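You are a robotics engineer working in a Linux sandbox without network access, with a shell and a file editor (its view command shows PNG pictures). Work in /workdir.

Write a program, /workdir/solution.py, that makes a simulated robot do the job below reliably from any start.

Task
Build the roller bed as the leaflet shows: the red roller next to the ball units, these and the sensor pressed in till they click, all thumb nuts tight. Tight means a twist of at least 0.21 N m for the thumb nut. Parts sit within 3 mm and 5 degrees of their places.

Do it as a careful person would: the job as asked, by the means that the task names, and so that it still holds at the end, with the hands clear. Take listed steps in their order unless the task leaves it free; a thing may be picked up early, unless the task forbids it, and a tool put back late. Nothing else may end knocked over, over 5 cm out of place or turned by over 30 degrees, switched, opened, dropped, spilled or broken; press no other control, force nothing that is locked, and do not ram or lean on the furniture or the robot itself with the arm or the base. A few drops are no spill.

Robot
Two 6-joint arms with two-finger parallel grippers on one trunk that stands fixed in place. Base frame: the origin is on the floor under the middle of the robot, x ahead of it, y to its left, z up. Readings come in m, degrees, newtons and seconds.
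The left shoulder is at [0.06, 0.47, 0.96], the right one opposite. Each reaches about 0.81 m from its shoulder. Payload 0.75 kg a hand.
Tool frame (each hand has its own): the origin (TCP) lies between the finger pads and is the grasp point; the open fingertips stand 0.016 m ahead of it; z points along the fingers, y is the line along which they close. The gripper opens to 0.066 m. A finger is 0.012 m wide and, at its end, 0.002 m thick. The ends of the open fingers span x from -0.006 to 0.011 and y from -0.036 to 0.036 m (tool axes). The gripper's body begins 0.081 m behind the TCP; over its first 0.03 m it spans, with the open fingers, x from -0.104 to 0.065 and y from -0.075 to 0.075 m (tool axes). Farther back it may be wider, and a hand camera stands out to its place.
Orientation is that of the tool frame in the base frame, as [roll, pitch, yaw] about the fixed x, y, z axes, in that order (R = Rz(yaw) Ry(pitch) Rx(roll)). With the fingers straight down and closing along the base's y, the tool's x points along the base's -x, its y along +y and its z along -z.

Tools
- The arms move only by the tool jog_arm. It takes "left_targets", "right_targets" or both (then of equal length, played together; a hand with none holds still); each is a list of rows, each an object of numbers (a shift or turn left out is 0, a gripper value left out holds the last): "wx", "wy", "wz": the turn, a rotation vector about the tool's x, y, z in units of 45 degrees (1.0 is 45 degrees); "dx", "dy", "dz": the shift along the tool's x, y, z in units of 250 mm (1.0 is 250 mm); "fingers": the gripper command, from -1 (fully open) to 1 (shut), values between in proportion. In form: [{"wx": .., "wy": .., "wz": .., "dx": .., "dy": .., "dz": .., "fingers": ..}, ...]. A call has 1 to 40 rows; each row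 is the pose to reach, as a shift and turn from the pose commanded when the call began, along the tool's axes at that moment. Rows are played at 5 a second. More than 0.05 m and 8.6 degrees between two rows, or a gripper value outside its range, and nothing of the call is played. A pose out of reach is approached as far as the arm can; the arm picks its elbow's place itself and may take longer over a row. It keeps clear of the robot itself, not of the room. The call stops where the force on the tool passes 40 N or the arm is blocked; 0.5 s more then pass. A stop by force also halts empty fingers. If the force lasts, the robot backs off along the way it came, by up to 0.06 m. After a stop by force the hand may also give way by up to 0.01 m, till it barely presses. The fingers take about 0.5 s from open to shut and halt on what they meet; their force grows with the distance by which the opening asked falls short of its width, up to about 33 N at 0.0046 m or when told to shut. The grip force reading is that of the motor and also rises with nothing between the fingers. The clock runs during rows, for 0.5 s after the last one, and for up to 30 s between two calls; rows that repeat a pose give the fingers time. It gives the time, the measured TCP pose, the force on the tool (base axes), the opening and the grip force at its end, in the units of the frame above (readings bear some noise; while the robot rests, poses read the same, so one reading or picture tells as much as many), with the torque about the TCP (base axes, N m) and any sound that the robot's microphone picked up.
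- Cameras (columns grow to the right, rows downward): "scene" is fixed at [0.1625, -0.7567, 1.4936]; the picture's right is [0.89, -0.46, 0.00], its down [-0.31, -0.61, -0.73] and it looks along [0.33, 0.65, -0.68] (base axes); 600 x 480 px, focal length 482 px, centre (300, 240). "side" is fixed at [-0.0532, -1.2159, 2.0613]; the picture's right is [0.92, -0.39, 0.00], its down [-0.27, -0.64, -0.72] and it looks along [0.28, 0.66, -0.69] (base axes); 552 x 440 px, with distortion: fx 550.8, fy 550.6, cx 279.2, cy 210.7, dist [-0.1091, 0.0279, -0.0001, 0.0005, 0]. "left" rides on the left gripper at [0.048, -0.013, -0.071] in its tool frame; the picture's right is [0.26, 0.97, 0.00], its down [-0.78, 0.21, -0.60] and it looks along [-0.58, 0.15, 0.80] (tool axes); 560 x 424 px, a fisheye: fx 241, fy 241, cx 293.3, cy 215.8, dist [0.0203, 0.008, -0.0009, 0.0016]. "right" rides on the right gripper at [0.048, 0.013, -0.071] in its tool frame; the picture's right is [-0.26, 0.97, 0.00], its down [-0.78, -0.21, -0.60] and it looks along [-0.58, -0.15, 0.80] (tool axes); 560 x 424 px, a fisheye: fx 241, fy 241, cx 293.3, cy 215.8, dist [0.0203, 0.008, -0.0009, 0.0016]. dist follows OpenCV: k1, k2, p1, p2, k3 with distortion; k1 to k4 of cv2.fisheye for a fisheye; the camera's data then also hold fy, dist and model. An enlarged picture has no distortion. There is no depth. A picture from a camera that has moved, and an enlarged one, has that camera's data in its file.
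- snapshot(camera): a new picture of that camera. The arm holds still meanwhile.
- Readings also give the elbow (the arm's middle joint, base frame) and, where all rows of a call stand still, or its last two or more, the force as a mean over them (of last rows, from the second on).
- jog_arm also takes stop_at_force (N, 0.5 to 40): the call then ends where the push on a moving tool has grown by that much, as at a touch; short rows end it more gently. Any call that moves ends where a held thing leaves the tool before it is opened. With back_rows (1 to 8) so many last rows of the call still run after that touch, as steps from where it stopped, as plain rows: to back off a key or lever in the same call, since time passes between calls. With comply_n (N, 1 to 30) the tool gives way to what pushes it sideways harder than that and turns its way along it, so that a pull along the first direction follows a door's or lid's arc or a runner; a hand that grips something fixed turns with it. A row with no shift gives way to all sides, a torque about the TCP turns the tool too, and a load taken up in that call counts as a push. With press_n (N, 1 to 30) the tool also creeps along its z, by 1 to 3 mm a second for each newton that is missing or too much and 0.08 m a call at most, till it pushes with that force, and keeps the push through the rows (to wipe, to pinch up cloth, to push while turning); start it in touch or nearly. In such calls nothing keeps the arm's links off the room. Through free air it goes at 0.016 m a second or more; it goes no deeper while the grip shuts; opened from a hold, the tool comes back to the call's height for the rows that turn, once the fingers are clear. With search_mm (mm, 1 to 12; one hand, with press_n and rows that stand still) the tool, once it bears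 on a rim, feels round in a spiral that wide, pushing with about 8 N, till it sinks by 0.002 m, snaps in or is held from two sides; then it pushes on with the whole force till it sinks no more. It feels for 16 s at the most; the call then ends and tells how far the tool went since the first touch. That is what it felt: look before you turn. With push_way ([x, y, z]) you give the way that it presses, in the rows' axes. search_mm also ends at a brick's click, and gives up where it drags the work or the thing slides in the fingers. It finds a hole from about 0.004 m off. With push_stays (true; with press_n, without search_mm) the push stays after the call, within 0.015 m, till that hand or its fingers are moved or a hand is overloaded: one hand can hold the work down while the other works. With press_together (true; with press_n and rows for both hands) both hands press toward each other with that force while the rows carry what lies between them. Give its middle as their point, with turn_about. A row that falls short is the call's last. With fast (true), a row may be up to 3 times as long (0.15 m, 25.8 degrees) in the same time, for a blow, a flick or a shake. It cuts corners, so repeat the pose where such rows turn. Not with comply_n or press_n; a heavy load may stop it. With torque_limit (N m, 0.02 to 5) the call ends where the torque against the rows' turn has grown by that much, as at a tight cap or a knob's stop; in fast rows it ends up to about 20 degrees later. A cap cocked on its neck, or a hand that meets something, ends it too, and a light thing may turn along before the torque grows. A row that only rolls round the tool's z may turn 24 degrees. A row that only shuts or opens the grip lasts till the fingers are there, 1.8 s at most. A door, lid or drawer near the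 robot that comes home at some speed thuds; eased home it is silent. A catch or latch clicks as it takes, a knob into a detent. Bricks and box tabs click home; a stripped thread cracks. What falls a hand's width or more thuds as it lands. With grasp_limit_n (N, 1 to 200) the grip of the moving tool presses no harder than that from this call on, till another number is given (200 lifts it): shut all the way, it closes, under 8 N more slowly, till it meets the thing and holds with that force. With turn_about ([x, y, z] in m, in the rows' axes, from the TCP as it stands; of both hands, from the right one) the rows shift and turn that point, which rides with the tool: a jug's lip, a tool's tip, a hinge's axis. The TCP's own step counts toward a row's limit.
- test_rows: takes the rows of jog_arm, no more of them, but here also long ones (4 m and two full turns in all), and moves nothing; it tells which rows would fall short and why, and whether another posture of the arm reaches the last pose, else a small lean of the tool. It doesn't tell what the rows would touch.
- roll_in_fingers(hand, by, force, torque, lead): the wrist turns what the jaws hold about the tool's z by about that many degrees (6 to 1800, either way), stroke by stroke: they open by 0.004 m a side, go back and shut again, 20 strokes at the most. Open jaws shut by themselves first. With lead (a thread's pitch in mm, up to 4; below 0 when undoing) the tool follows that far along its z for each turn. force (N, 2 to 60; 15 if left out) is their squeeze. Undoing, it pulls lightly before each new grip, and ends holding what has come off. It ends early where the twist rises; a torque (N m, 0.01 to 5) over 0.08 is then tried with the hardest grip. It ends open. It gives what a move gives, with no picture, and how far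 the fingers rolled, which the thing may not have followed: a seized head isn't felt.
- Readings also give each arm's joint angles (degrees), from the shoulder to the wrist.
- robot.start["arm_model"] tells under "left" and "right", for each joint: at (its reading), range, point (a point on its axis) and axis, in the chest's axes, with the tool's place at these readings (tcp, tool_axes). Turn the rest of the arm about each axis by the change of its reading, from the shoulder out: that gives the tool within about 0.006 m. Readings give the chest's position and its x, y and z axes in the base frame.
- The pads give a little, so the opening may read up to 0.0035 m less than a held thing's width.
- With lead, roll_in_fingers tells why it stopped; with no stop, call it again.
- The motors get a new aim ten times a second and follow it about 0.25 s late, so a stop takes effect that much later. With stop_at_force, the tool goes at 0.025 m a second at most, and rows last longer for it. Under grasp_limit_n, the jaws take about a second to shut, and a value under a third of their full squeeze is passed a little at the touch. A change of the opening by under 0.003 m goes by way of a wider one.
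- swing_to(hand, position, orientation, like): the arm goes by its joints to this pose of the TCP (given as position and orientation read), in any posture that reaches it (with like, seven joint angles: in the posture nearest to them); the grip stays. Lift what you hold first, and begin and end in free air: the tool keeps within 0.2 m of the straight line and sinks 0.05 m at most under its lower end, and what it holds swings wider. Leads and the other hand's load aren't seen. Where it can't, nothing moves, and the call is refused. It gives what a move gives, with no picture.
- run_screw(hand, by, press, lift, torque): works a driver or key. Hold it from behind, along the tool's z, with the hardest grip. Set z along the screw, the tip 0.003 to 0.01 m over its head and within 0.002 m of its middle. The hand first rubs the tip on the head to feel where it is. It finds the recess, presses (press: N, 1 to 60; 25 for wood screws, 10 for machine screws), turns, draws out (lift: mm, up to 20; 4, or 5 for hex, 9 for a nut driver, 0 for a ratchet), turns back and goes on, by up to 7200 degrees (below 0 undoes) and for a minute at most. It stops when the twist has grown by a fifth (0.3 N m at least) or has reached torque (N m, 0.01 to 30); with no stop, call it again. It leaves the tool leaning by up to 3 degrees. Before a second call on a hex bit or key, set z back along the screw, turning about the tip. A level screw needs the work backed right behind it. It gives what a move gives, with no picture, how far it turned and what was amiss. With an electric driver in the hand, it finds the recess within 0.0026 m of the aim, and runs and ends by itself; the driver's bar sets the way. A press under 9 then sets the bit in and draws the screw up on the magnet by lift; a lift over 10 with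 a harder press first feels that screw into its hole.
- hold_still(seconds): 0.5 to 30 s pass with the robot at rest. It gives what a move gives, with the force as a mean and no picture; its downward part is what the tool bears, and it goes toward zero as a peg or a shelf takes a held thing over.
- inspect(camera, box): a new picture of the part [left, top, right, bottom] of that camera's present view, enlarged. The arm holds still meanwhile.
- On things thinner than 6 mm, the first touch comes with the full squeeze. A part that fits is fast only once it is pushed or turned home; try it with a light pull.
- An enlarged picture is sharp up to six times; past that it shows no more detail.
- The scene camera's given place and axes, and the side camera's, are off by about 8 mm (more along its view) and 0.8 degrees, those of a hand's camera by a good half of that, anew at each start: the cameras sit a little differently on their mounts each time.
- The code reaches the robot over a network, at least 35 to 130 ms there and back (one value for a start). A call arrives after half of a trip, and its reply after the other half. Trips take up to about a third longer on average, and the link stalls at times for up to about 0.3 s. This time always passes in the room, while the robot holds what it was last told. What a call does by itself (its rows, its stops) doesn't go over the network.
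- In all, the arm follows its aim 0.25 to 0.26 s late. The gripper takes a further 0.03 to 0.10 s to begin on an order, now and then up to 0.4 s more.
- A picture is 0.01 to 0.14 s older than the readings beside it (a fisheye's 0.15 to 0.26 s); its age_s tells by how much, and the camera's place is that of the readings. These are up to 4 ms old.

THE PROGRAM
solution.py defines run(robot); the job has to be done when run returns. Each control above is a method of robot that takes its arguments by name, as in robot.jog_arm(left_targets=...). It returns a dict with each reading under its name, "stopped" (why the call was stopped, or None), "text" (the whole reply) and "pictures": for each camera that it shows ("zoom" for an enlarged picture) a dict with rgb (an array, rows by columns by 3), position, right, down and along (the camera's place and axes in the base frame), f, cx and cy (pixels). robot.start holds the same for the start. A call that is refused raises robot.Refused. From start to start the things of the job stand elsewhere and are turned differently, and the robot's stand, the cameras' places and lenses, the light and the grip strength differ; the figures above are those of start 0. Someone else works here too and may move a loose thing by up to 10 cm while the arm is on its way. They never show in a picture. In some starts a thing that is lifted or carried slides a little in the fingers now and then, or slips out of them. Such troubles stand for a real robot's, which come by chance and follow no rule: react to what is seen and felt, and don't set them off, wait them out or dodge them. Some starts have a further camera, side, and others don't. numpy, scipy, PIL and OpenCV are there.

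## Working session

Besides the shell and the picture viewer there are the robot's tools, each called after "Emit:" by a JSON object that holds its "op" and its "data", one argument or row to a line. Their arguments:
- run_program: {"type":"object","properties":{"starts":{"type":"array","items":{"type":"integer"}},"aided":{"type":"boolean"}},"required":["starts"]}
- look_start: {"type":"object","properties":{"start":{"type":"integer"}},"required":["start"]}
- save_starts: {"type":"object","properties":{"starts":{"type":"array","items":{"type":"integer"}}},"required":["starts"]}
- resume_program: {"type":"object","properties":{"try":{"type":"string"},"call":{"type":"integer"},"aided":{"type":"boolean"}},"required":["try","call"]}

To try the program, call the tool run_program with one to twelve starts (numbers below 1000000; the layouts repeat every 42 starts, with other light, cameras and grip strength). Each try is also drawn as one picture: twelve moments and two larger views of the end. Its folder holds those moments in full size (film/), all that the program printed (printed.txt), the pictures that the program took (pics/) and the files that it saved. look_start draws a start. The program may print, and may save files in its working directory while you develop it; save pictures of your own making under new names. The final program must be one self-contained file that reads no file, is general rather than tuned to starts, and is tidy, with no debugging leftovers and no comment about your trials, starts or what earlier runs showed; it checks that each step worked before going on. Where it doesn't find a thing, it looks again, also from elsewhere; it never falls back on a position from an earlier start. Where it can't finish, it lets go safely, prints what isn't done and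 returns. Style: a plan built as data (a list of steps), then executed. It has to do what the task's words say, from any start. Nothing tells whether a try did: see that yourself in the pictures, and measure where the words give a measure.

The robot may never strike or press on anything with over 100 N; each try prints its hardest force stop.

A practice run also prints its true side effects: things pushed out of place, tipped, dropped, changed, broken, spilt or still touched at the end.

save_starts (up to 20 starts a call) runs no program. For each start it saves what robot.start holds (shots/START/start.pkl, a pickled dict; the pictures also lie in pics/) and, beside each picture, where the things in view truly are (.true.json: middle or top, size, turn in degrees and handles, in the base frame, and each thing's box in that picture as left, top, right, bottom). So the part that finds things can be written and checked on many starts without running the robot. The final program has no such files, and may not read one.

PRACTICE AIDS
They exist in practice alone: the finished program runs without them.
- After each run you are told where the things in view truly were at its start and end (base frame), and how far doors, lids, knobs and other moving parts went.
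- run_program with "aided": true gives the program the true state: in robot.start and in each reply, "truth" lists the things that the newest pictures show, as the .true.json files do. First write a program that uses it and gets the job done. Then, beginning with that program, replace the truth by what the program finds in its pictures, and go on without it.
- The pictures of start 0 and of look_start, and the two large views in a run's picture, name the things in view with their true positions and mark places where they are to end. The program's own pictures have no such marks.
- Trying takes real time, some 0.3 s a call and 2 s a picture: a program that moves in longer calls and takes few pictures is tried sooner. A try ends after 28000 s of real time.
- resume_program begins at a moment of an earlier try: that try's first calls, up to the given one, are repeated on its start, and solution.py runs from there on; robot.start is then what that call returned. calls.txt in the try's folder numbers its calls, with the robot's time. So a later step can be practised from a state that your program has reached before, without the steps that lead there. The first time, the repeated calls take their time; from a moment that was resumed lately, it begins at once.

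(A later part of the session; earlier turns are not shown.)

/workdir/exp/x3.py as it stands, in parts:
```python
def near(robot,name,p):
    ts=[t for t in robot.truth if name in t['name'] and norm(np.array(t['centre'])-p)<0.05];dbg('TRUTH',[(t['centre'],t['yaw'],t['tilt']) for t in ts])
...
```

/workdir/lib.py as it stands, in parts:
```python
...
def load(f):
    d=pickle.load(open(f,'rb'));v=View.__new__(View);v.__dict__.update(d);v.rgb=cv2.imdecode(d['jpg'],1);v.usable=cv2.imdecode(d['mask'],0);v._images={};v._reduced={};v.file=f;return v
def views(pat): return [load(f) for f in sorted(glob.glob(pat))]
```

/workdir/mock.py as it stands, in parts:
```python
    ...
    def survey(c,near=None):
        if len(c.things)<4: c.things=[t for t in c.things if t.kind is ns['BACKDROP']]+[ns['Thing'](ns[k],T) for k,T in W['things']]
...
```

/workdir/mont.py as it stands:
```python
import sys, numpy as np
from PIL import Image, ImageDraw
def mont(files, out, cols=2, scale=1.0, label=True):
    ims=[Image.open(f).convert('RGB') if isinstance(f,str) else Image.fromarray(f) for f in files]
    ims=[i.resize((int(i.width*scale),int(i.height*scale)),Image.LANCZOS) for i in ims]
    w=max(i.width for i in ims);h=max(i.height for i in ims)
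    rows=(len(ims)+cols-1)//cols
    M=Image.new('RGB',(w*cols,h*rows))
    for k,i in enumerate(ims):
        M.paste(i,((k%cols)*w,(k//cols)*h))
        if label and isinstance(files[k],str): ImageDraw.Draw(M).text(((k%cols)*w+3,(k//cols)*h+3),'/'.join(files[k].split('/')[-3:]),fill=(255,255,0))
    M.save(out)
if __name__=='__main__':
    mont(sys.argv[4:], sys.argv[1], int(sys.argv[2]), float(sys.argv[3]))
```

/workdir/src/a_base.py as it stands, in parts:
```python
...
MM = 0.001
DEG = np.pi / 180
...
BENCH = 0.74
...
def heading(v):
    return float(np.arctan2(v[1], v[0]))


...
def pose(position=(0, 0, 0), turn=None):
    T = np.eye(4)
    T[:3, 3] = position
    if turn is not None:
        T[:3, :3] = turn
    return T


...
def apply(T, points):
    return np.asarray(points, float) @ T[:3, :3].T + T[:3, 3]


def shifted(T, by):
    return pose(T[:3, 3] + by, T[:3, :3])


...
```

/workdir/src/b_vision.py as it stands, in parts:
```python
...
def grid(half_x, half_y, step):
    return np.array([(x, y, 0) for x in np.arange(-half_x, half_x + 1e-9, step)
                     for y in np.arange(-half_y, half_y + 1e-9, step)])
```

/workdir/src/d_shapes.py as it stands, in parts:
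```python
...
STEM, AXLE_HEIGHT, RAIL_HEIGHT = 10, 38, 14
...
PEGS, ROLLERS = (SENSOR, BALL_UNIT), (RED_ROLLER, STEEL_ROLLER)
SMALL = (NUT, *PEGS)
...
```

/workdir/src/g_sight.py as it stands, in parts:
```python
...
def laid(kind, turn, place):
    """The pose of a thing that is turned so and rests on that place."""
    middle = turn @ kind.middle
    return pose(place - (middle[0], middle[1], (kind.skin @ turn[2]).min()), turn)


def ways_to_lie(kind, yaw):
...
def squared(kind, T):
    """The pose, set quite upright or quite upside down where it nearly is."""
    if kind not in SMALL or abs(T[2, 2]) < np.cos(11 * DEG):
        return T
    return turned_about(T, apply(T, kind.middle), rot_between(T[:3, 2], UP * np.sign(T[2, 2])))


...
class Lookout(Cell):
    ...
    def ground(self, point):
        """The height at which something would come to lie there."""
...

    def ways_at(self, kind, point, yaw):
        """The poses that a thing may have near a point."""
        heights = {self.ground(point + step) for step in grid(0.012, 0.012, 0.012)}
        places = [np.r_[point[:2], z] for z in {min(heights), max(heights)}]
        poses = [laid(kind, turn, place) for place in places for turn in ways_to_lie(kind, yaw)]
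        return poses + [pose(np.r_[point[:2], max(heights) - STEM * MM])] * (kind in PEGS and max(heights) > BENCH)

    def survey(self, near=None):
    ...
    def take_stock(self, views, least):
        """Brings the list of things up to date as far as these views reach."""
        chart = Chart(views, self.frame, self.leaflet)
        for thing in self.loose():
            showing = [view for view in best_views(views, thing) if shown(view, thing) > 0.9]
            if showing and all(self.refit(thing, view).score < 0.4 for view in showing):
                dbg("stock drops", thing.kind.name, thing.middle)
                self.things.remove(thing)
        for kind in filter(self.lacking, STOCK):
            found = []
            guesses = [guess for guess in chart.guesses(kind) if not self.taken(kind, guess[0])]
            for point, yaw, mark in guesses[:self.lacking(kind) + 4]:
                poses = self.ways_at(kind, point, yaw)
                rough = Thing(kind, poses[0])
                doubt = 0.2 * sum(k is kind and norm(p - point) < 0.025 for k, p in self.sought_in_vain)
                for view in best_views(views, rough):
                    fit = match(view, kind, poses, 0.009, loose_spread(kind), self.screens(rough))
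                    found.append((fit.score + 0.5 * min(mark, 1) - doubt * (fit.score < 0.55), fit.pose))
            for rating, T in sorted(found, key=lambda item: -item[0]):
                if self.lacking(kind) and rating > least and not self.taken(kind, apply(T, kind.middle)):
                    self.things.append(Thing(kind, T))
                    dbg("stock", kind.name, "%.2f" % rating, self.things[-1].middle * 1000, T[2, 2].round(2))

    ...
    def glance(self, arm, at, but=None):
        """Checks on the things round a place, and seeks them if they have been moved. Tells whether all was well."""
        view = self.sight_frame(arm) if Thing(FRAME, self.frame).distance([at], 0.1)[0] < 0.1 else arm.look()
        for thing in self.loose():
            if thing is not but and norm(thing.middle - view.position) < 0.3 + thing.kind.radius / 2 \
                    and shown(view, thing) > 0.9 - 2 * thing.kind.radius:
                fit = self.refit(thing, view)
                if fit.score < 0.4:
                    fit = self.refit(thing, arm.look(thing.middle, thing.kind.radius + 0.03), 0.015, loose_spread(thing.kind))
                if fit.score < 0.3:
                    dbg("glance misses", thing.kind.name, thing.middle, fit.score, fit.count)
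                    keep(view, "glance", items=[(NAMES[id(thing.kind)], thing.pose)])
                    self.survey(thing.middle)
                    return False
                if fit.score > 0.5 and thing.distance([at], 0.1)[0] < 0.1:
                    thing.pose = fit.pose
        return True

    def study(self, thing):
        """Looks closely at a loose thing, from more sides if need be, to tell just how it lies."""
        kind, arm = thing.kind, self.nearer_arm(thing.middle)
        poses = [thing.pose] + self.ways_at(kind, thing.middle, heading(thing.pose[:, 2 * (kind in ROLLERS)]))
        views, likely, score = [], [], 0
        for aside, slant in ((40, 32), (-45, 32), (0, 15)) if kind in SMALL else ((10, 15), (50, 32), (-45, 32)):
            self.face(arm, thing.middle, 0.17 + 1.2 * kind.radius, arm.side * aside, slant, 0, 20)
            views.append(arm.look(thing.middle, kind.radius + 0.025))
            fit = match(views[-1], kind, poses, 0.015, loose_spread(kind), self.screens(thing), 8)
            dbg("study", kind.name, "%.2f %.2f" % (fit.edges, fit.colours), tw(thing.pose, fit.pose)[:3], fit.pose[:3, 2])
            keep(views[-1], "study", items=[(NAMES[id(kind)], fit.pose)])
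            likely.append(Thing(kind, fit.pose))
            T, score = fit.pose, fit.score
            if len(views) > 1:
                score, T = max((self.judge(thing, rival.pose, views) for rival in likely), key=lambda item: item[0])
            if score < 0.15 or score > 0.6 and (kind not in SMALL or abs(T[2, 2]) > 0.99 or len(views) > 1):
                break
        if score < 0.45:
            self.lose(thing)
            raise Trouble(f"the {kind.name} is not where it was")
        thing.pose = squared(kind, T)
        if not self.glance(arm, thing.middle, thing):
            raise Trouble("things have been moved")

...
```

```bash
cd /workdir && cat src/i_skills.py src/j_main.py; cat dev.py; cat build.sh lg; cat exp/x0.py exp/m11.py
```

```text
# ---------------------------------------------------------------- handling

THREAD_PITCH = 1.0 * MM
RING = [(0, 0), (0, 0)] + [(r * np.cos(a), r * np.sin(a)) for r in (1.1, 2.1) for a in np.arange(6) * 2.4 + r]


def pushing(newtons):
    return np.array([0, 0, -newtons, 0, 0, 0.0])


class Fitter(Planner):
    """Picks things up, threads them in, presses them home and turns them tight."""

    def holds(self, arm):
        return abs(arm.opening + 1 * MM - self.held[arm][0].kind.width) < (6 if self.held[arm][0].kind is RAIL else 3.5) * MM

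    def working_point(self, arm, thing):
        """The point of a thing, in its own axes, that this arm has to bring to its place."""
        return np.array([-arm.side * STUD_X * MM * (thing.kind is RAIL), 0, 0])

    def close_look(self, arm, thing, reach, spread=None):
        """Fits a thing in an enlarged picture of what is near the hand."""
        at = apply(thing.pose, 0.9 * self.working_point(arm, thing) + thing.kind.middle)
        view = arm.look(at, reach + (0.04 if thing.kind is RAIL else thing.kind.radius + 0.006))
        fit = self.refit(thing, view, reach, spread)
        dbg("close", arm.hand, thing.kind.name, "%.2f %.2f n %d" % (fit.edges, fit.colours, fit.count), tw(thing.pose, fit.pose))
        keep(view, "close", items=[(NAMES[id(thing.kind)], fit.pose), ("FRAME", self.frame)])
        return fit

    def hold(self, arm, thing, T):
        self.held[arm] = thing, inv(arm.tool) @ T
        arm.tip = apply(self.held[arm][1], self.working_point(arm, thing))
        arm.load = thing.kind.weight

    def look_in_hand(self, arm):
        """Notes how the thing now sits in the fingers."""
        thing, in_hand = self.held[arm]
        if not self.holds(arm):
            raise Trouble(f"the {thing.kind.name} has left the fingers")
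        pads, jaws = apply(arm.tool, PAD), arm.tool[:3, 1]
        spread = spread_of(2, 2, 5, 3 if thing.kind is RAIL else 12)
        believed = thing.pose = arm.tool @ in_hand
        fit = self.close_look(arm, thing, 3 * MM, spread)
        if fit.score < 0.55:
            poses = [shifted(turned_about(believed, pads, rot(jaws * a * DEG)), z * MM * UP)
                     for a in (range(-60, 61, 10) if thing.kind in SMALL else range(-15, 16, 5)) for z in (-10, -5, 0, 5)]
            view = arm.look(pads, min(thing.kind.radius, 0.06) + 0.02)
            fit = max(fit, match(view, thing.kind, poses, 0.012, spread, (), 6), key=lambda fit: fit.score)
            dbg("wider", "%.2f" % fit.score, tw(believed, fit.pose))
            keep(view, "wider", items=[(NAMES[id(thing.kind)], fit.pose)])
        if fit.score < 0.35:
            raise Trouble(f"the {thing.kind.name} is not to be made out in the fingers")
        self.hold(arm, thing, fit.pose)

    def pick(self, thing, grips):
        """Picks a thing up. grips: for each arm, the tool's pose and the opening."""
        goals, seen = {}, {}
        for arm, (T, opening) in grips.items():
            self.travel(arm, backed(T, 0.035), opening, alone=len(grips) == 1)
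        for arm, (T, _) in grips.items():
            fit = self.close_look(arm, thing, 0.012)
            seen[arm], pads = squared(thing.kind, fit.pose), apply(inv(thing.pose) @ T, PAD)
            shift = apply(seen[arm], pads * (1, 1, 1) if thing.kind is RAIL else pads * UP) - apply(thing.pose, pads if thing.kind is RAIL else pads * UP)
            if fit.score < 0.4 or norm(shift) > 0.012:
                raise Trouble(f"the {thing.kind.name} is not under the hand")
            axis = 0 if thing.kind is RAIL else 2
            goals[arm] = shifted(turned_about(T, apply(T, PAD), rot_between(thing.pose[:3, axis], seen[arm][:3, axis])), shift)
        for height, across, upward in ((0.018, 1.2 * MM, 4 * MM), (0, 0.9 * MM, 1.0 * MM)):
            stage = {arm: backed(T, height) for arm, T in goals.items()}
            glide(stage, 0.03)
            settle(stage, across, upward, 4)
        dbg("at grip", *[arm.miss(T) / MM for arm, T in goals.items()])
        set_fingers(grips, 0.0, 4)
        for arm, T in seen.items():
            jaws = arm.tool[:3, 1]
            self.hold(arm, thing, T if thing.kind is RAIL else shifted(T, jaws * (jaws @ (arm.tool - T)[:3, 3])))
        dbg("shut", [arm.opening / MM for arm in grips])
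        if not all(self.holds(arm) for arm in grips):
            self.let_go({arm: opening for arm, (_, opening) in grips.items()})
            raise Trouble(f"the fingers have missed the {thing.kind.name}")
        self.lift(grips, 0.012, 0.02)
        self.lift(grips, 0.028)
        for arm in grips:
            self.look_in_hand(arm)

    def lift(self, arms, height, speed=0.06):
        glide({arm: within_reach(arm, shifted(arm.tool, height * UP)) for arm in arms}, speed, rest=1)

    def let_go(self, openings):
        for arm in openings:
            if arm in self.held:
                thing, in_hand = self.held.pop(arm)
                thing.pose = arm.tool @ in_hand
            arm.load, arm.tip = 0.0, PAD
        move({arm: [(arm.aim(arm.q), None)] + [(arm.aim(arm.q), opening)] * 4 for arm, opening in openings.items()})
        glide({arm: within_reach(arm, backed(arm.tool, 0.035)) for arm in openings}, 0.03, rest=1)

    def aimed(self, arm, T, seat):
        """The tool pose near T that puts the held thing on its seat."""
        (thing, in_hand), goal = self.held[arm], self.frame @ seat.pose
        axis = (T @ in_hand)[:3, 2]
        turn = rotvec(rot_between(axis, goal[:3, 2] * np.sign(axis @ goal[:3, 2])))
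        T = nudged(T, np.r_[0, 0, 0, goal[:3, 0] * (turn @ goal[:3, 0]) if thing.kind is RAIL else turn])
        return shifted(T, apply(goal, self.working_point(arm, thing)) - apply(T, arm.tip))

    def thread_in(self, thing, tools, seat):
        """Lowers a held thing onto its seat. Where it does not go in, it is lifted, seen anew and tried again."""
        def above(height, aside=(0, 0, 0)):
            return {arm: shifted(self.aimed(arm, T, seat), height * UP + aside) for arm, T in tools.items()}

        def height(arm):
            return -arm.miss(above(0)[arm])[2]
        inside = seat.depth - (14 if thing.kind in ROLLERS else 3.2) * MM
        stuck = list(tools)
        for x, y in RING:
            aside = self.frame[:3, :3] @ (x * (thing.kind not in ROLLERS), y, 0) * MM
            glide({arm: T for arm, T in above(seat.depth + 4 * MM).items() if arm in stuck}, 0.04)
            for arm in stuck:
                self.sight_frame(arm)
                self.look_in_hand(arm)
            hover = {arm: T for arm, T in above(seat.depth + 2.5 * MM, aside).items() if arm in stuck}
            glide(hover, 0.02)
            settle(hover, 0.45 * MM, 1.5 * MM, 8)
            dbg("hover", *[arm.miss(T) / MM for arm, T in hover.items()])
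            glide(above(max(inside - 4 * MM, 0), aside), 0.012)
            dbg("lowered", *[arm.miss(T) / MM for arm, T in above(0).items()], *[arm.force for arm in tools])
            if max(map(height, tools)) > inside:
                glide(above(max(inside - 4 * MM, 0), aside), 0.012, push=pushing(3))
                dbg("pushed", *[arm.miss(T) / MM for arm, T in above(0).items()], *[arm.force for arm in tools])
            stuck = [arm for arm in tools if height(arm) > inside]
            if not stuck:
                glide(above(-0.5 * MM), 0.025)
                dbg("down", *[arm.miss(T) / MM for arm, T in above(0).items()], *[arm.force for arm in tools])
                return
        raise Trouble(f"the {thing.kind.name} does not go in")

    def press(self, arm, T):
        """Pushes harder and harder toward a pose till a click is heard."""
        for force in (6, 11, 16, 21, 26):
            if "snap" in arm.heard:
                break
            play({arm: arm.along([arm.joints_for(T)], push=pushing(force), rest=3)[:-1]})
            dbg("press", force, arm.miss(T) / MM, arm.force)
        return "snap" in arm.heard

    def place(self, arm, seat):
        """Takes the held round thing to a seat and leaves it there."""
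        thing, in_hand = self.held[arm]
        goal = shifted(self.frame @ seat.pose, 1.5 * MM * UP)
        cost, T, opening = self.best_of(arm, self.spun(thing.kind, goal, self.jaws_level(in_hand), True), thing)
        if cost == np.inf:
            raise Trouble(f"the {thing.kind.name} sits badly in the fingers")
        self.travel(arm, within_reach(arm, shifted(T, (seat.depth + 0.02) * UP)))
        arm.heard = ""
        if seat.depth:
            self.thread_in(thing, {arm: T}, seat)
        else:
            self.look_in_hand(arm)
            glide({arm: shifted(self.aimed(arm, T, seat), -3 * MM * UP)}, 0.02)
            dbg("set down", arm.miss(self.aimed(arm, T, seat)) / MM, arm.force)
        thing.clicked = bool(seat.depth) and thing.kind in PEGS and self.press(arm, self.aimed(arm, T, seat))
        self.let_go({arm: opening})

    @staticmethod
    def jaws_level(in_hand):
        """The tool's pose in the axes of a round thing, spun so that the jaws close along the thing's y."""
        grip = inv(in_hand)
        return pose(turn=rot_z(np.pi / 2 - heading(grip[:, 1]))) @ grip

    def misfit(self, thing, T, seat):
        """How far (m) and by what angle a pose is off a seat."""
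        goal, axis = self.frame @ seat.pose, 0 if thing.kind is RAIL else 2
        return norm((T - goal)[:3, 3]), np.arccos(min(1, abs(T[:3, axis] @ goal[:3, axis])))

    def check_seated(self, arm, thing, seat, slack=2.5 * MM):
        """Looks whether a thing sits on its seat, and counts it as built in if so."""
        for aside in (0, 45, -45):
            self.face(arm, thing.middle, 0.17 + 1.1 * thing.kind.radius, aside, 35, 0, 20)
            self.sight_frame(arm)
            view = arm.look(thing.middle, thing.kind.radius + 0.02)
            fit = match(view, thing.kind, [self.frame @ seat.pose, thing.pose], 1.5 * MM, spread_of(2, 2, 2, 20 if thing.kind is NUT else 2), self.screens(thing))
            off, askew = self.misfit(thing, fit.pose, seat)
            dbg("seated?", thing.kind.name, "%.2f %.2f" % (fit.edges, fit.colours), (inv(self.frame) @ fit.pose - seat.pose)[:3, 3] / MM, "%.1f" % (askew / DEG))
            keep(view, "seated", items=[(NAMES[id(thing.kind)], fit.pose)])
            if fit.score > 0.4 and off < slack and askew < (5 if thing.kind in SMALL else 2) * DEG:
                thing.pose, thing.built_in = self.frame @ seat.pose, True
                return
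        raise Trouble(f"the {thing.kind.name} does not sit right")

    def choose(self, kind, seat):
        if not self.loose(kind):
            self.survey()
        if not self.loose(kind):
            raise Trouble(f"no {kind.name} is to be found")
        thing = min(self.loose(kind), key=lambda t: norm(t.middle - (self.frame @ seat.pose)[:3, 3]))
        self.study(thing)
        return thing

    def bring(self, thing, goal, spare_seats=()):
        for legs in range(6):
            arm, T, opening, seat = self.next_leg(thing, goal, list(spare_seats), legs)
            self.pick(thing, {arm: (T, opening)})
            self.place(arm, seat)
            if seat is goal:
                return arm
            self.study(thing)
        raise Trouble(f"the {thing.kind.name} cannot be turned the right way")

    def fit_peg(self, kind, seat):
        peg = self.choose(kind, seat)
        arm = self.bring(peg, seat)
        dbg("clicked", peg.clicked)
        self.check_seated(arm, peg, seat)

    def clear_bed(self):
        for thing in self.loose():
            own = apply(inv(self.frame) @ thing.pose, thing.kind.skin) / MM
            if thing.kind.width and thing.kind is not RAIL and np.any((np.abs(own[:, 0] - 10) < 160) & (np.abs(own[:, 1]) < 80)):
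                self.study(thing)
                here = self.grips(thing, thing.pose, False)
                def cost(seat):
                    there = self.grips(thing, self.frame @ seat.pose)
                    return min([here[k][0] + there[k][0] for k in here if k in there] + [np.inf])
                self.bring(thing, min(self.stations(thing), key=cost))

    def fit_roller(self, kind, seat):
        self.clear_bed()
        roller = self.choose(kind, seat)
        spare = [Seat((x, 0, AXLE_HEIGHT), LEVEL_AXIS, 22) for x in SLOTS if x * MM < seat.pose[0, 3] - MM]
        self.check_seated(self.bring(roller, seat, spare), roller, seat)

    def fit_rail(self, kind, seat):
        rail = self.choose(kind, seat)
        if rail.pose[:3, 0] @ self.frame[:3, 0] < 0:
            rail.pose = rail.pose @ pose(turn=rot_z(np.pi))
        grips = {arm: self.rail_grip(arm, rail, [rail.pose, self.frame @ seat.pose]) for arm in self.arms}
        for arm in self.arms:
            self.park(arm)
        start = rail.pose
        self.pick(rail, {arm: (start @ grip, opening) for arm, (grip, opening) in grips.items()})
        over = shifted(self.frame @ seat.pose, (seat.depth + 0.014) * UP)
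        for T in (pose(np.r_[start[:2, 3], over[2, 3]], rot_z(heading(start[:, 0]))), over):
            glide({arm: T @ grip for arm, (grip, _) in grips.items()}, 0.07)
        self.thread_in(rail, {arm: self.frame @ seat.pose @ grip for arm, (grip, _) in grips.items()}, seat)
        self.let_go({arm: opening + 4 * MM for arm, (_, opening) in grips.items()})
        self.check_seated(self.right, rail, seat)

    def fit_nut(self, kind, seat):
        nut = self.choose(kind, seat)
        arm = self.bring(nut, Seat(seat.pose[:3, 3] / MM + 6 * UP, None, 7))
        arm = self.tighten(nut, seat)
        self.check_seated(arm, nut, seat)

    def tighten(self, nut, seat):
        """Turns a nut down its stud, stroke by stroke, till the full grip slips on it."""
        def tool(spin, sunk=0.0):
            return pose(nut.pose[:3, 3] - sunk * UP, rot_z(spin * DEG)) @ grip_on(NUT, slant)

        def look():
            fit = self.close_look(arm, nut, 3 * MM, spread_of(2, 3, 2, 20))
            if fit.score < 0.4 or norm((fit.pose - self.frame @ seat.pose)[:2, 3]) > 5 * MM:
                raise Trouble("the nut is not on its stud")
            nut.pose = pose(fit.pose[:3, 3], rot_z(heading(fit.pose[:, 0])))
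            return heading(fit.pose[:, 0])
        height = nut.pose[2, 3]
        nut.pose = self.frame @ seat.pose
        arm, slant, last, first = self.strokes(nut)
        nut.pose[2, 3], opening = height, NUT.width + 12 * MM
        spins = np.linspace(first, last, 2 + (first - last) // 11)
        self.travel(arm, backed(tool(last), 0.03), opening)
        look()
        glide({arm: tool(last)}, 0.03)
        phase, stalled, turned = look(), 0, 0
        while turned < 4000:
            move({arm: arm.along([arm.joints_for(tool(spin)) for spin in spins[::-1]], opening, rest=2)}, fast=True)
            settle({arm: tool(first)}, 1.2 * MM, 1.5 * MM, 2)
            dbg("before", arm.miss(tool(first)) / MM, arm.torque)
            path = [arm.joints_for(tool(spin, (first - spin) / 360 * THREAD_PITCH)) for spin in spins]
            move({arm: [(arm.aim(arm.q), 0.0)] * 3 + arm.along(path, 0.0, pushing(2.5 * (turned < 400)), rest=2)[:-1]}, fast=True)
            dbg("stroke", turned, tw(arm.tool, tool(last)), arm.force, arm.torque, arm.opening / MM, arm.reply[arm.hand + "_grasp_force"])
            set_fingers([arm], opening)
            before, phase = phase, look()
            turned += first - last
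            dbg("nut", "%.1f" % (wrap(phase - before, np.pi / 4) / DEG), (inv(self.frame) @ nut.pose - seat.pose)[:3, 3] / MM, [(t["centre"][2], t["yaw"]) for t in self.robot.truth if t["name"] == "thumb nut" and norm(t["centre"] - nut.middle) < 0.02])
            stalled = stalled + 1 if abs(wrap(phase - before, np.pi / 4)) < 6 * DEG else 0
            if stalled == 2:
                self.let_go({arm: opening})
                return arm
        raise Trouble("the nut does not come tight")

    def recover(self):
        for arm in self.arms:
            if arm in self.held and not self.holds(arm):
                self.things.remove(self.held.pop(arm)[0])
                arm.load, arm.tip = 0, PAD
        if self.held:
            self.let_go({arm: arm.opening + 0.012 for arm in self.held})
        for arm in self.arms:
            if arm.tool[2, 3] < BENCH + 0.13:
                self.lift([arm], 0.05)


# ---------------------------------------------------------------- the plan

def make_plan():
    """The leaflet's steps in order: what is done, by which skill, with which kind of part, and where."""
    plan = [("press in the sensor", Fitter.fit_peg, SENSOR, Seat((HOLE_X, 0, BLOCK_TOP - STEM), None, STEM))]
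    plan += [(f"press in the {name} ball unit", Fitter.fit_peg, BALL_UNIT,
              Seat((HOLE_X, side * HOLE_Y, BLOCK_TOP - STEM), None, STEM)) for name, side in (("far", 1), ("near", -1))]
    plan += [(f"lay in roller {k + 1}", Fitter.fit_roller, STEEL_ROLLER if k else RED_ROLLER,
              Seat((x, 0, AXLE_HEIGHT), LEVEL_AXIS, 22)) for k, x in enumerate(SLOTS)]
    plan += [(f"put on the {name} guide rail", Fitter.fit_rail, RAIL,
              Seat((0, side * STUD_Y, WALL_TOP), None, STUD_TOP - WALL_TOP)) for name, side in (("far", 1), ("near", -1))]
    plan += [(f"tighten the {name} {hand} thumb nut", Fitter.fit_nut, NUT,
              Seat((end * STUD_X, side * STUD_Y, WALL_TOP + RAIL_HEIGHT)))
             for name, side in (("far", 1), ("near", -1)) for hand, end in zip(HANDS, (-1, 1))]
    return plan


def run(robot):
    robot = Spy(robot)
    fitter = Fitter(robot)
    fitter.calibrate()
    fitter.find_leaflet()
    fitter.survey()
    for name, skill, kind, seat in make_plan():
        dbg("STEP", name)
        for attempt in range(3):
            try:
                skill(fitter, kind, seat)
                break
            except Trouble as trouble:
                dbg("TROUBLE", trouble)
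                fitter.recover()
        else:
            print("not done:", name)


import pickle,time,os
np.set_printoptions(precision=2,suppress=True,linewidth=200)
_LOG=open('log.txt','w');_NOW=[0,0]
def dbg(*a):
    print('[%d %.0f %.0f]'%(_NOW[0],_NOW[1],time.process_time()),*a,file=_LOG,flush=True)
class Spy:
    def __init__(s,robot): s._r=robot;s.start=robot.start;s.Refused=robot.Refused;s.truth=list(robot.start.get('truth') or [])
    def __getattr__(s,name):
        f=getattr(s._r,name)
        def call(**k):
            _NOW[0]+=1;r=f(**k);_NOW[1]=r.get('time',_NOW[1])
            if r.get('truth'): s.truth=r['truth']
            if r.get('stopped'): dbg('STOPPED',name,r['stopped'])
            for l in r['text'].split('\n'):
                if 'sound' in l or 'heard' in l: dbg('SOUND',l)
            return r
        return call
_VIEWS=[0]
def keep(view,tag,**extra):
    os.makedirs('v',exist_ok=True);_VIEWS[0]+=1
    d={k:v for k,v in view.__dict__.items() if not k.startswith('_') and k not in('rgb','usable')}
    d.update(extra,jpg=cv2.imencode('.jpg',view.rgb,[cv2.IMWRITE_JPEG_QUALITY,97,cv2.IMWRITE_JPEG_SAMPLING_FACTOR,cv2.IMWRITE_JPEG_SAMPLING_FACTOR_444])[1],mask=cv2.imencode('.png',view.usable)[1],call=_NOW[0])
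    pickle.dump(d,open('v/%03d_%s.pkl'%(_VIEWS[0],tag),'wb'))
#!/bin/sh
cd /workdir; cat src/*.py dev.py "$@" > solution.py; python3 -m py_compile solution.py
#!/bin/sh
# lg run start [grep -v pattern]
grep -v -E "${3:-NOTHING}" /workdir/runs/$1_start$2/log.txt | sed -E 's/ +/ /g; s/\[ /[/g; s/ \]/]/g; s/\. / /g; s/\.\]/]/g'
KINDS={'steel roller':STEEL_ROLLER,'brake roller':RED_ROLLER,'guide rail':RAIL,'ball unit':BALL_UNIT,'pallet sensor':SENSOR,'thumb nut':NUT,'roller rest':REST,'nut board':BOARD}
NAMES={id(globals()[k]):k for k in 'FRAME BOARD REST LEAFLET SENSOR BALL_UNIT NUT RED_ROLLER STEEL_ROLLER RAIL'.split()}
def from_truth(ts):
    out=[]
    for t in ts:
        k=KINDS.get(t['name'])
        if k is None: continue
        R=rot_z(t['yaw']*DEG)
        if 'roller' in t['name'] and k is not REST: R=R@rot_x(np.pi/2)
        out.append(Thing(k,pose(np.array(t['centre'])-R@k.middle,R)))
    return out
def tw(A,B): return twist_between(A,B)*np.repeat([1000,1/DEG],3)
START=int(os.getcwd().split('start')[-1]) if 'start' in os.getcwd() else -1
__name__='x';exec(open('exp/m9.py').read())
for d in DS[int(sys.argv[1])::2]:
    c,vs=cell(d);c.sought_in_vain=[];tr=from_truth(all_truth(vs));t0=time.time();c.take_stock(vs,0.62)
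    miss=[(t.kind.name,np.round(t.middle,3)) for t in tr if min([norm(t.middle-u.middle) for u in c.things if u.kind is t.kind]+[1])>0.019]
    print(num(d),'%.0fs'%(time.time()-t0),len(c.things),miss)
    pickle.dump(dict(frame=c.frame,things=[(NAMES[id(t.kind)],squared(t.kind,t.pose)) for t in c.things]),open('exp/worlds/%d.pkl'%(num(d)%42),'wb'))
```

```bash
cd /workdir && cat mock.py; cat show.py; cat lib.py; cat exp/ds.py exp/m9.py
```

```text
"""kinematic stand-in for the robot, to catch plain coding errors before a real try"""
import pickle,sys,os,numpy as np,json,glob
from scipy.spatial.transform import Rotation
def make(ns,s):
    class R:
        class Refused(Exception): pass
        def __init__(r):
            r.start=pickle.load(open(f'/workdir/shots/{s%42}/start.pkl','rb'));r.t=0;r.n=0;r.pics=0
            th={}
            for f in glob.glob(f'/workdir/shots/{s%42}/pics/*.true.json'):
                for t in json.load(open(f))['things']: th[(t['name'],tuple(t['centre']))]=t
            r.start['truth']=list(th.values());r.a={h:ns['Arm'](r,h) for h in('left','right')}
        def reply(r):
            d=dict(stopped=None,text='',time=r.t);r.n+=1
            for h,a in r.a.items():
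                q=a.solve(a.command)
                if q is None: print('MOCK: command out of reach',h);q=a.read
                else: q=q+ns['SAG']*a.weight_torques(q)
                a.read=q;T=a.forward(q)
                d.update({h+'_position':T[:3,3].tolist(),h+'_orientation':Rotation.from_matrix(T[:3,:3]).as_euler('xyz',degrees=True).tolist(),h+'_joint angles':np.insert(np.degrees(q)*a.signs,2,0).tolist(),h+'_opening':a.opening,h+'_wrist_force':[0,0,0],h+'_torque':[0,0,0],h+'_grasp_force':0})
            return d
        def jog_arm(r,**k):
            for h,a in r.a.items():
                rows=k.get(h+'_targets')
                if not rows: continue
                M=np.array([[0]*6]+[[w[x] for x in('dx','dy','dz','wx','wy','wz')] for w in rows])*np.repeat([.25,np.pi/4],3);D=np.diff(M,axis=0);f=3 if k.get('fast') else 1
                assert len(rows)<=40 and np.linalg.norm(D[:,:3],axis=1).max()<=.05*f and np.linalg.norm(D[:,3:],axis=1).max()<=np.radians(8.6*f)
                a.command=a.command@ns['nudged'](np.eye(4),M[-1]);n=len(rows)
                for w in rows:
                    if 'fingers' in w: a.opening=max(ns['WIDTH'][0],(1-w['fingers'])/2*.066)
            r.t+=.6+.2*n;return r.reply()
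        def swing_to(r,hand,position,orientation,like=None):
            r.a[hand].command=ns['pose'](position,Rotation.from_euler('xyz',orientation,degrees=True).as_matrix());r.t+=2;return r.reply()
        def hold_still(r,seconds): r.t+=seconds;return r.reply()
        def roll_in_fingers(r,**k): return r.reply()
        def snapshot(r,camera): r.pics+=1;return dict(stopped=None,text='',pictures={camera:r.start['pictures'][camera]})
        def inspect(r,camera,box): r.pics+=1;return dict(stopped=None,text='',pictures={'zoom':r.start['pictures'][camera]})
    return R()
def space(s,file='/workdir/solution.py'):
    d=f'/workdir/tmp/mock_start{s}';os.makedirs(d,exist_ok=True);os.chdir(d)
    ns={'__name__':'sol'};exec(compile(open(file).read(),file,'exec'),ns)
    W=pickle.load(open('/workdir/exp/worlds/%d.pkl'%(s%42),'rb'));F=W['frame'];F=ns['pose']((*F[:2,3],.74),ns['rot_z'](ns['heading'](F[:,0])))
    ns['fit_edges']=lambda views,shape,guess,*a,**k: ns['Fit'](F if shape is ns['FRAME'].shape else guess,np.eye(6)*1e6,0.8,600)
    ns['keep']=lambda *a,**k:None;ns['search_edges']=lambda v,sh,poses,*a,**k:list(poses);ns['MOCK_FRAME']=F
    ns['WIDTH']=[0.02];ns['likeness']=lambda *a:1.0;ns['shown']=lambda *a:1.0;L=ns['Lookout'];Fi=ns['Fitter'];ns['Spy'].__getattr__
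    def match(view,kind,poses,*a):
        f=ns['Fit'](poses[0],np.eye(6)*1e6,0.8,600);f.edges=f.colours=.8;return f
    ns['match']=match
    def survey(c,near=None):
        if len(c.things)<4: c.things=[t for t in c.things if t.kind is ns['BACKDROP']]+[ns['Thing'](ns[k],T) for k,T in W['things']]
    L.survey=survey;L.find_leaflet=lambda c:None;old=Fi.close_look
    def close_look(c,arm,thing,*a): ns['WIDTH'][0]=thing.kind.width;return old(c,arm,thing,*a)
    Fi.close_look=close_look
    return ns
if __name__=='__main__':
    for s in map(int,sys.argv[1:]):
        ns=space(s);r=make(ns,s);ns['run'](r);print(s,'ok time %.0f calls %d pics %d'%(r.t,r.n,r.pics))
"""show.py out cols size pattern... : kept views with their fitted outlines"""
from lib import *
out,cols,size=sys.argv[1],int(sys.argv[2]),int(sys.argv[3]);ims=[]
for p in sys.argv[4:]:
    r,s,n=p.split(':')
    for k in n.split(','):
        for v in views(f'runs/{r}_start{s}/v/'+(('%03d_*'%int(k)) if k.isdigit() else f'*_{k}*')):
            it=[(globals()[k].shape,T) for k,T in getattr(v,'items',[])]
            im=draw(v,it if not os.environ.get('RAW') else [],size/v.rgb.shape[1]);cv2.putText(im,s+' '+os.path.basename(v.file)[:-4]+' c%d'%v.call,(3,12),0,0.4,(255,255,0));ims.append(im)
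mont(ims,out,cols)
import glob,pickle,json,sys,time,os
import numpy as np
np.set_printoptions(precision=2,suppress=True,linewidth=200)
for _f in sorted(glob.glob('/workdir/src/*.py')): exec(compile(open(_f).read(),_f,'exec'))
exec(compile(open('/workdir/exp/fm.py').read(),'fm','exec'))
from mont import mont
def dbg(*a): pass
def keep(*a,**k): pass
def truth(s):
    th={}
    for f in glob.glob(f'/workdir/shots/{s}/pics/*.true.json'):
        for t in json.load(open(f))['things']: th[(t['name'],tuple(t['centre']))]=t
    return list(th.values())
def load(f):
    d=pickle.load(open(f,'rb'));v=View.__new__(View);v.__dict__.update(d);v.rgb=cv2.imdecode(d['jpg'],1);v.usable=cv2.imdecode(d['mask'],0);v._images={};v._reduced={};v.file=f;return v
def views(pat): return [load(f) for f in sorted(glob.glob(pat))]
from lib import *
exec(open('/workdir/exp/x0.py').read())
DS=[d for d in sorted(glob.glob('/workdir/runs/01[34]_start*'))]
def num(d): return int(d.split('start')[-1])
def all_truth(vs):
    th={}
    for v in vs:
        for t in v.truth: th[(t['name'],tuple(np.round(t['centre'],2)))]=t
    return list(th.values())
exec(open('exp/ds.py').read());import lib
def cell(d):
    c=Lookout.__new__(Lookout);c.held={};vs=views(d+'/v/*tile*');c.calibration=type('C',(),dict(frame=vs[0].frame));v=views(d+'/v/*leaf*')[0];g=v.frame[:3,3]+(0.17,0,0)
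    f=max((fit_edges([v],LEAFLET.shape,T,[.02,.02,.003,.01,.01,.1],(8,6,4,3,2)) for T in search_edges(v,LEAFLET.shape,[pose(g,rot_z(a*DEG)) for a in range(-28,29,4)],grid(0.1,0.2,0.008))[:3]),key=lambda f:f.score)
    assert f.score>.7;c.leaflet=Thing(LEAFLET,f.pose);c.things=[c.leaflet];return c,vs
if __name__=='__main__':
  R={}
  for d in DS[int(sys.argv[1])::2]:
    c,vs=cell(d);tr=from_truth(all_truth(vs));t0=time.time()
    def note(_,kind,fit,taken):
        e=min([norm(t.middle-apply(fit.pose,kind.middle)) for t in tr if t.kind is kind]+[1])
        if not taken: R.setdefault((kind.name,e<0.018),[]).append((round(fit.score,2),round(float(fit.mark),2),num(d),round(e*1000)))
    lib.dbg=note;c.take_stock(vs)
    miss=[(t.kind.name,np.round(t.middle,3)) for t in tr if min([norm(t.middle-u.middle) for u in c.things if u.kind is t.kind]+[1])>0.018]
    print(num(d),'%.0fs'%(time.time()-t0),len(c.things),miss)
  pickle.dump(R,open('tmp/R%s.pkl'%sys.argv[1],'wb'))
```

```bash
cd /workdir && python3 - <<'E'
import re
p='src/g_sight.py';s=open(p).read()
s=s.replace("""        return poses + [pose(np.r_[point[:2], max(heights) - STEM * MM])] * (kind in PEGS and max(heights) > BENCH)
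""","""        if kind in PEGS and max(heights) > BENCH:
            poses.append(pose(np.r_[point[:2], max(heights) - STEM * MM]))
        return poses
""")
open(p,'w').write(s)
E
mkdir -p exp/worlds; (./py exp/m11.py 0 & ./py exp/m11.py 1; wait)
```

```text
85 26s 17 []
87 25s 17 []
90 22s 17 []
92 28s 17 []
136 25s 17 []
139 29s 17 []
143 24s 17 []
86 24s 17 []
88 27s 17 []
91 25s 17 []
93 32s 17 []
138 28s 17 []
140 22s 17 []
145 22s 17 []
```

```bash
cd /workdir && ./build.sh exp/x0.py && time ./py mock.py 1; grep -E "STEP|TROUBLE|leg|grip [lr]|strokes" tmp/mock_start1/log.txt | head -70
```

```text
not done: press in the far ball unit
not done: press in the near ball unit
1 ok time 855 calls 344 pics 169
[40 78 2] STEP press in the sensor
[44 87 3] leg sensor right 30 cost 0.5+1.4 then 0.0 [140.   0.  24.] [0. 0. 1.]
[69 124 3] STEP press in the far ball unit
[72 127 3] no leg 0 9
[72 127 3] TROUBLE there is no room to grip the ball unit
[75 129 4] no leg 0 9
[75 129 4] TROUBLE there is no room to grip the ball unit
[78 130 4] no leg 0 9
[78 130 4] TROUBLE there is no room to grip the ball unit
[78 130 4] STEP press in the near ball unit
[81 132 5] no leg 0 11
[81 132 5] TROUBLE there is no room to grip the ball unit
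[84 134 5] no leg 0 11
[84 134 5] TROUBLE there is no room to grip the ball unit
[87 135 6] no leg 0 11
[87 135 6] TROUBLE there is no room to grip the ball unit
[87 135 6] STEP lay in roller 1
[91 144 7] leg red roller left -70 cost 1.7+2.3 then 5.3 [-20.   0.  38.] [ 0. -1.  0.]
[115 186 7] leg red roller right -60 cost 1.3+1.5 then 0.0 [84.  0. 38.] [ 0. -1.  0.]
[138 219 7] STEP lay in roller 2
[142 228 8] leg steel roller left -70 cost 1.2+2.3 then 5.3 [-20.   0.  38.] [ 0. -1.  0.]
[166 269 9] leg steel roller right -60 cost 1.3+1.5 then 0.0 [32.  0. 38.] [ 0. -1.  0.]
[189 302 9] STEP lay in roller 3
[193 310 9] leg steel roller left -70 cost 1.4+2.3 then 0.0 [-20.   0.  38.] [ 0. -1.  0.]
[216 346 9] STEP lay in roller 4
[219 349 10] leg steel roller left -80 cost 1.4+2.0 then 0.0 [-72.   0.  38.] [ 0. -1.  0.]
[242 384 10] STEP lay in roller 5
[245 388 10] leg steel roller left 100 cost 1.1+0.9 then 0.0 [-124.    0.   38.] [ 0. -1.  0.]
[268 423 10] STEP put on the far guide rail
[271 426 10] rail grip left ((155, 15, 40), np.int64(1)) 6.2
[271 426 10] rail grip right ((155, 20, 40), np.int64(0)) 8.9
[301 479 11] STEP put on the near guide rail
[305 488 11] rail grip left ((155, 0, 0), np.int64(0)) 2.2
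[305 488 11] rail grip right ((125, 0, 10), np.int64(0)) 1.8
[335 537 11] STEP tighten the far left thumb nut
[338 540 13] leg thumb nut right 0 cost 0.4+0.3 then 4.1 [ -19.33 -190.07    0.  ] [0. 0. 1.]
[354 566 13] leg thumb nut left 30 cost 1.2+0.6 then 0.0 [-150.   72.   65.] [0. 0. 1.]
[372 599 14] strokes left 6.0 (30, 318, 342)
[389 621 14] STEP tighten the far right thumb nut
[395 635 14] leg thumb nut right 40 cost 3.3+1.0 then 0.0 [150.  72.  65.] [0. 0. 1.]
[412 667 14] strokes right 3.1 (30, 348, 417)
[429 697 14] STEP tighten the near left thumb nut
[432 700 15] leg thumb nut right -50 cost 1.2+2.1 then 0.0 [-150.  -72.   65.] [0. 0. 1.]
[449 729 15] strokes left 1.2 (0, 228, 432)
[471 777 15] STEP tighten the near right thumb nut
[475 784 15] leg thumb nut right 0 cost 0.6+0.1 then 0.0 [150. -72.  65.] [0. 0. 1.]
[492 813 16] strokes right 1.2 (0, 273, 477)
real	0m16.308s
user	0m16.433s
sys	0m0.064s
```

```bash
cd /workdir && cat > exp/w.py <<'E'
from lib import *
for l in sys.argv[1:]:
    W=pickle.load(open('exp/worlds/%s.pkl'%l,'rb'));print(l,W['frame'][:3,3]*1000)
    for k,T in W['things']: print('  ',k,T[:3,3]*1000,T[:3,2],'%.0f'%(heading(T[:,0])/DEG))
E
./py exp/w.py 1 8
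```

```text
1 [576.2  -28.41 737.48]
   LEAFLET [777.42  59.44 739.34] [0.   0.02 1.  ] -6
   RAIL [450.14  24.04 739.93] [-0.01 -0.    1.  ] 95
   RAIL [375.89  31.51 739.17] [-0.01  0.    1.  ] 91
   RED_ROLLER [599.46 287.57 755.68] [-0.95  0.32 -0.02] -17
   STEEL_ROLLER [567.83 193.48 758.3 ] [-0.95  0.32  0.02] 162
   STEEL_ROLLER [625.97 509.73 751.35] [0.69 0.73 0.02] 47
   STEEL_ROLLER [583.99 239.62 754.45] [-0.95  0.32 -0.02] -14
   STEEL_ROLLER [616.71 335.65 752.65] [-0.95  0.32 -0.03] -18
   BOARD [ 503.72 -371.48  740.28] [-0.01  0.01  1.  ] -88
   REST [597.61 288.04 738.26] [-0.01  0.01  1.  ] 71
   NUT [ 441.41 -247.78  743.43] [-0.  0.  1.] 16
   NUT [ 474.   -492.53  745.26] [-0. -0.  1.] -59
   NUT [ 439.92 -394.48  759.36] [0. 0. 1.] 140
   NUT [ 421.03 -357.08  755.01] [-0.97 -0.24  0.1 ] -89
   SENSOR [ 710.24 -332.46  739.26] [-0. -0.  1.] 0
   BALL_UNIT [ 540.12 -427.99  743.71] [ 0. -0.  1.] 0
   BALL_UNIT [ 736.75 -210.48  737.83] [-0.  0.  1.] 0
8 [475.83 -30.7  739.59]
   LEAFLET [704.92  -0.51 744.23] [-0.01 -0.01  1.  ] -0
   RAIL [340.8  -30.6  738.91] [-0.03  0.    1.  ] 95
   RAIL [270.62 137.91 739.8 ] [-0. -0.  1.] 91
   RED_ROLLER [544.11 275.4  756.91] [-0.99  0.1  -0.06] -9
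   STEEL_ROLLER [549.39 324.91 757.2 ] [-0.99  0.12  0.03] 173
   STEEL_ROLLER [532.71 174.43 756.39] [-0.99  0.09 -0.07] -7
   STEEL_ROLLER [538.45 224.76 755.94] [-0.99  0.1  -0.06] -7
   STEEL_ROLLER [426.75 507.19 752.41] [0.61 0.79 0.04] 54
   BOARD [ 397.53 -385.85  739.85] [ 0. -0.  1.] -87
   REST [542.29 276.9  742.53] [-0.01 -0.    1.  ] 83
   NUT [ 385.42 -513.52  739.57] [-0. -0.  1.] 6
   NUT [ 340.26 -407.88  756.52] [-0. -0.  1.] -177
   NUT [ 387.19 -354.    755.54] [0. 0. 1.] 22
   NUT [ 472.81 -226.23  752.45] [ 0.06 -0.99  0.11] -80
   SENSOR [ 489.32 -364.1   745.89] [0.99 0.07 0.14] 2
   BALL_UNIT [ 535.16 -366.76  740.46] [-0. -0.  1.] -0
   BALL_UNIT [ 616.62 -251.11  738.49] [-0. -0.  1.] 0
```

```bash
cd /workdir && python3 - <<'E'
p='src/g_sight.py';s=open(p).read()
old=s[s.index("    def ways_at("):s.index("    def survey(")]
new='''    def levels(self, kind, point):
        """The lowest and the highest level that such a thing may rest on near a point."""
        heights = [self.ground(point + step) for step in grid(0.012, 0.012, 0.012)] if kind.width else [BENCH]
        return sorted({min(heights), max(heights)})

    def ways_at(self, kind, point, yaw):
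        """The poses that a thing may have near a point."""
        heights = self.levels(kind, point)
        poses = [laid(kind, turn, np.r_[point[:2], z]) for z in heights for turn in ways_to_lie(kind, yaw)]
        if kind in PEGS and heights[-1] > BENCH:
            poses.append(pose(np.r_[point[:2], heights[-1] - STEM * MM]))
        return poses

    def rested(self, kind, T, view):
        """A pose seen in a view, slid along the line of sight onto the level that it is near."""
        T = squared(kind, T)
        middle, foot = apply(T, kind.middle), apply(T, kind.skin)[:, 2].min()
        heights = self.levels(kind, middle)
        if kind in PEGS and heights[-1] > BENCH + STEM * MM and T[2, 2] > 0.99:
            heights.append(heights[-1] - STEM * MM)
        rise, sight = min((z - foot for z in heights), key=abs), view.position - middle
        return shifted(T, sight * rise / sight[2]) if abs(rise) < 9 * MM else T

'''
s=s.replace(old,new)
s=s.replace('''    """The pose, set quite upright or quite upside down where it nearly is."""
    if kind not in SMALL or abs(T[2, 2]) < np.cos(11 * DEG):''','''    """The pose, set quite upright or quite upside down where it nearly is."""
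    if abs(T[2, 2]) < np.cos((11 if kind in SMALL else 2.5) * DEG):''')
s=s.replace("found.append((fit.score + 0.5 * min(mark, 1) - doubt * (fit.score < 0.55), fit.pose))","""rating = fit.score + 0.5 * min(mark, 1) - doubt * (fit.score < 0.55)
                    found.append((rating, self.rested(kind, fit.pose, view)))""")
s=s.replace("""                    thing.pose = fit.pose
        return True""","""                    thing.pose = self.rested(thing.kind, fit.pose, view)
        return True""")
s=s.replace("        thing.pose = squared(kind, T)\n","        thing.pose = self.rested(kind, T, views[-1])\n")
open(p,'w').write(s)
E
(./py exp/m11.py 0 & ./py exp/m11.py 1; wait); ./build.sh exp/x0.py; (./py mock.py 1 2 3 4 6 7 8 & ./py mock.py 9 10 12 13 14 17 19; wait)
```

```text
85 23s 17 []
87 23s 17 []
90 23s 17 []
92 25s 17 []
136 19s 17 []
139 24s 17 []
143 25s 17 []
86 23s 17 []
88 27s 17 []
91 24s 17 []
93 24s 17 []
138 21s 17 []
140 21s 17 []
145 24s 17 []
not done: press in the far ball unit
not done: press in the near ball unit
1 ok time 861 calls 345 pics 169
2 ok time 939 calls 368 pics 168
3 ok time 870 calls 356 pics 167
4 ok time 866 calls 344 pics 164
6 ok time 913 calls 371 pics 174
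7 ok time 960 calls 368 pics 170
8 ok time 920 calls 368 pics 168
9 ok time 963 calls 372 pics 171
10 ok time 1004 calls 408 pics 188
not done: put on the far guide rail
not done: put on the near guide rail
not done: tighten the far left thumb nut
12 ok time 773 calls 308 pics 153
13 ok time 888 calls 349 pics 163
not done: put on the far guide rail
not done: put on the near guide rail
not done: tighten the far left thumb nut
not done: tighten the near left thumb nut
14 ok time 736 calls 290 pics 152
17 ok time 1038 calls 408 pics 187
19 ok time 935 calls 368 pics 170/workdir/solution.py:1546: RuntimeWarning: invalid value encountered in arccos
  lean, roll = np.arccos(-poses[:, 2, 2]) / DEG, np.abs(np.arcsin(poses[:, 2, 1])) / DEG
/workdir/solution.py:1546: RuntimeWarning: invalid value encountered in arccos
  lean, roll = np.arccos(-poses[:, 2, 2]) / DEG, np.abs(np.arcsin(poses[:, 2, 1])) / DEG
/workdir/solution.py:1546: RuntimeWarning: invalid value encountered in arccos
  lean, roll = np.arccos(-poses[:, 2, 2]) / DEG, np.abs(np.arcsin(poses[:, 2, 1])) / DEG
/workdir/solution.py:1546: RuntimeWarning: invalid value encountered in arccos
  lean, roll = np.arccos(-poses[:, 2, 2]) / DEG, np.abs(np.arcsin(poses[:, 2, 1])) / DEG
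/workdir/solution.py:1546: RuntimeWarning: invalid value encountered in arccos
  lean, roll = np.arccos(-poses[:, 2, 2]) / DEG, np.abs(np.arcsin(poses[:, 2, 1])) / DEG
/workdir/solution.py:1546: RuntimeWarning: invalid value encountered in arccos
  lean, roll = np.arccos(-poses[:, 2, 2]) / DEG, np.abs(np.arcsin(poses[:, 2, 1])) / DEG
/workdir/solution.py:1546: RuntimeWarning: invalid value encountered in arccos
  lean, roll = np.arccos(-poses[:, 2, 2]) / DEG, np.abs(np.arcsin(poses[:, 2, 1])) / DEG
/workdir/solution.py:1546: RuntimeWarning: invalid value encountered in arccos
  lean, roll = np.arccos(-poses[:, 2, 2]) / DEG, np.abs(np.arcsin(poses[:, 2, 1])) / DEG
/workdir/solution.py:1546: RuntimeWarning: invalid value encountered in arccos
  lean, roll = np.arccos(-poses[:, 2, 2]) / DEG, np.abs(np.arcsin(poses[:, 2, 1])) / DEG
/workdir/solution.py:1546: RuntimeWarning: invalid value encountered in arccos
  lean, roll = np.arccos(-poses[:, 2, 2]) / DEG, np.abs(np.arcsin(poses[:, 2, 1])) / DEG
/workdir/solution.py:1546: RuntimeWarning: invalid value encountered in arccos
  lean, roll = np.arccos(-poses[:, 2, 2]) / DEG, np.abs(np.arcsin(poses[:, 2, 1])) / DEG
```

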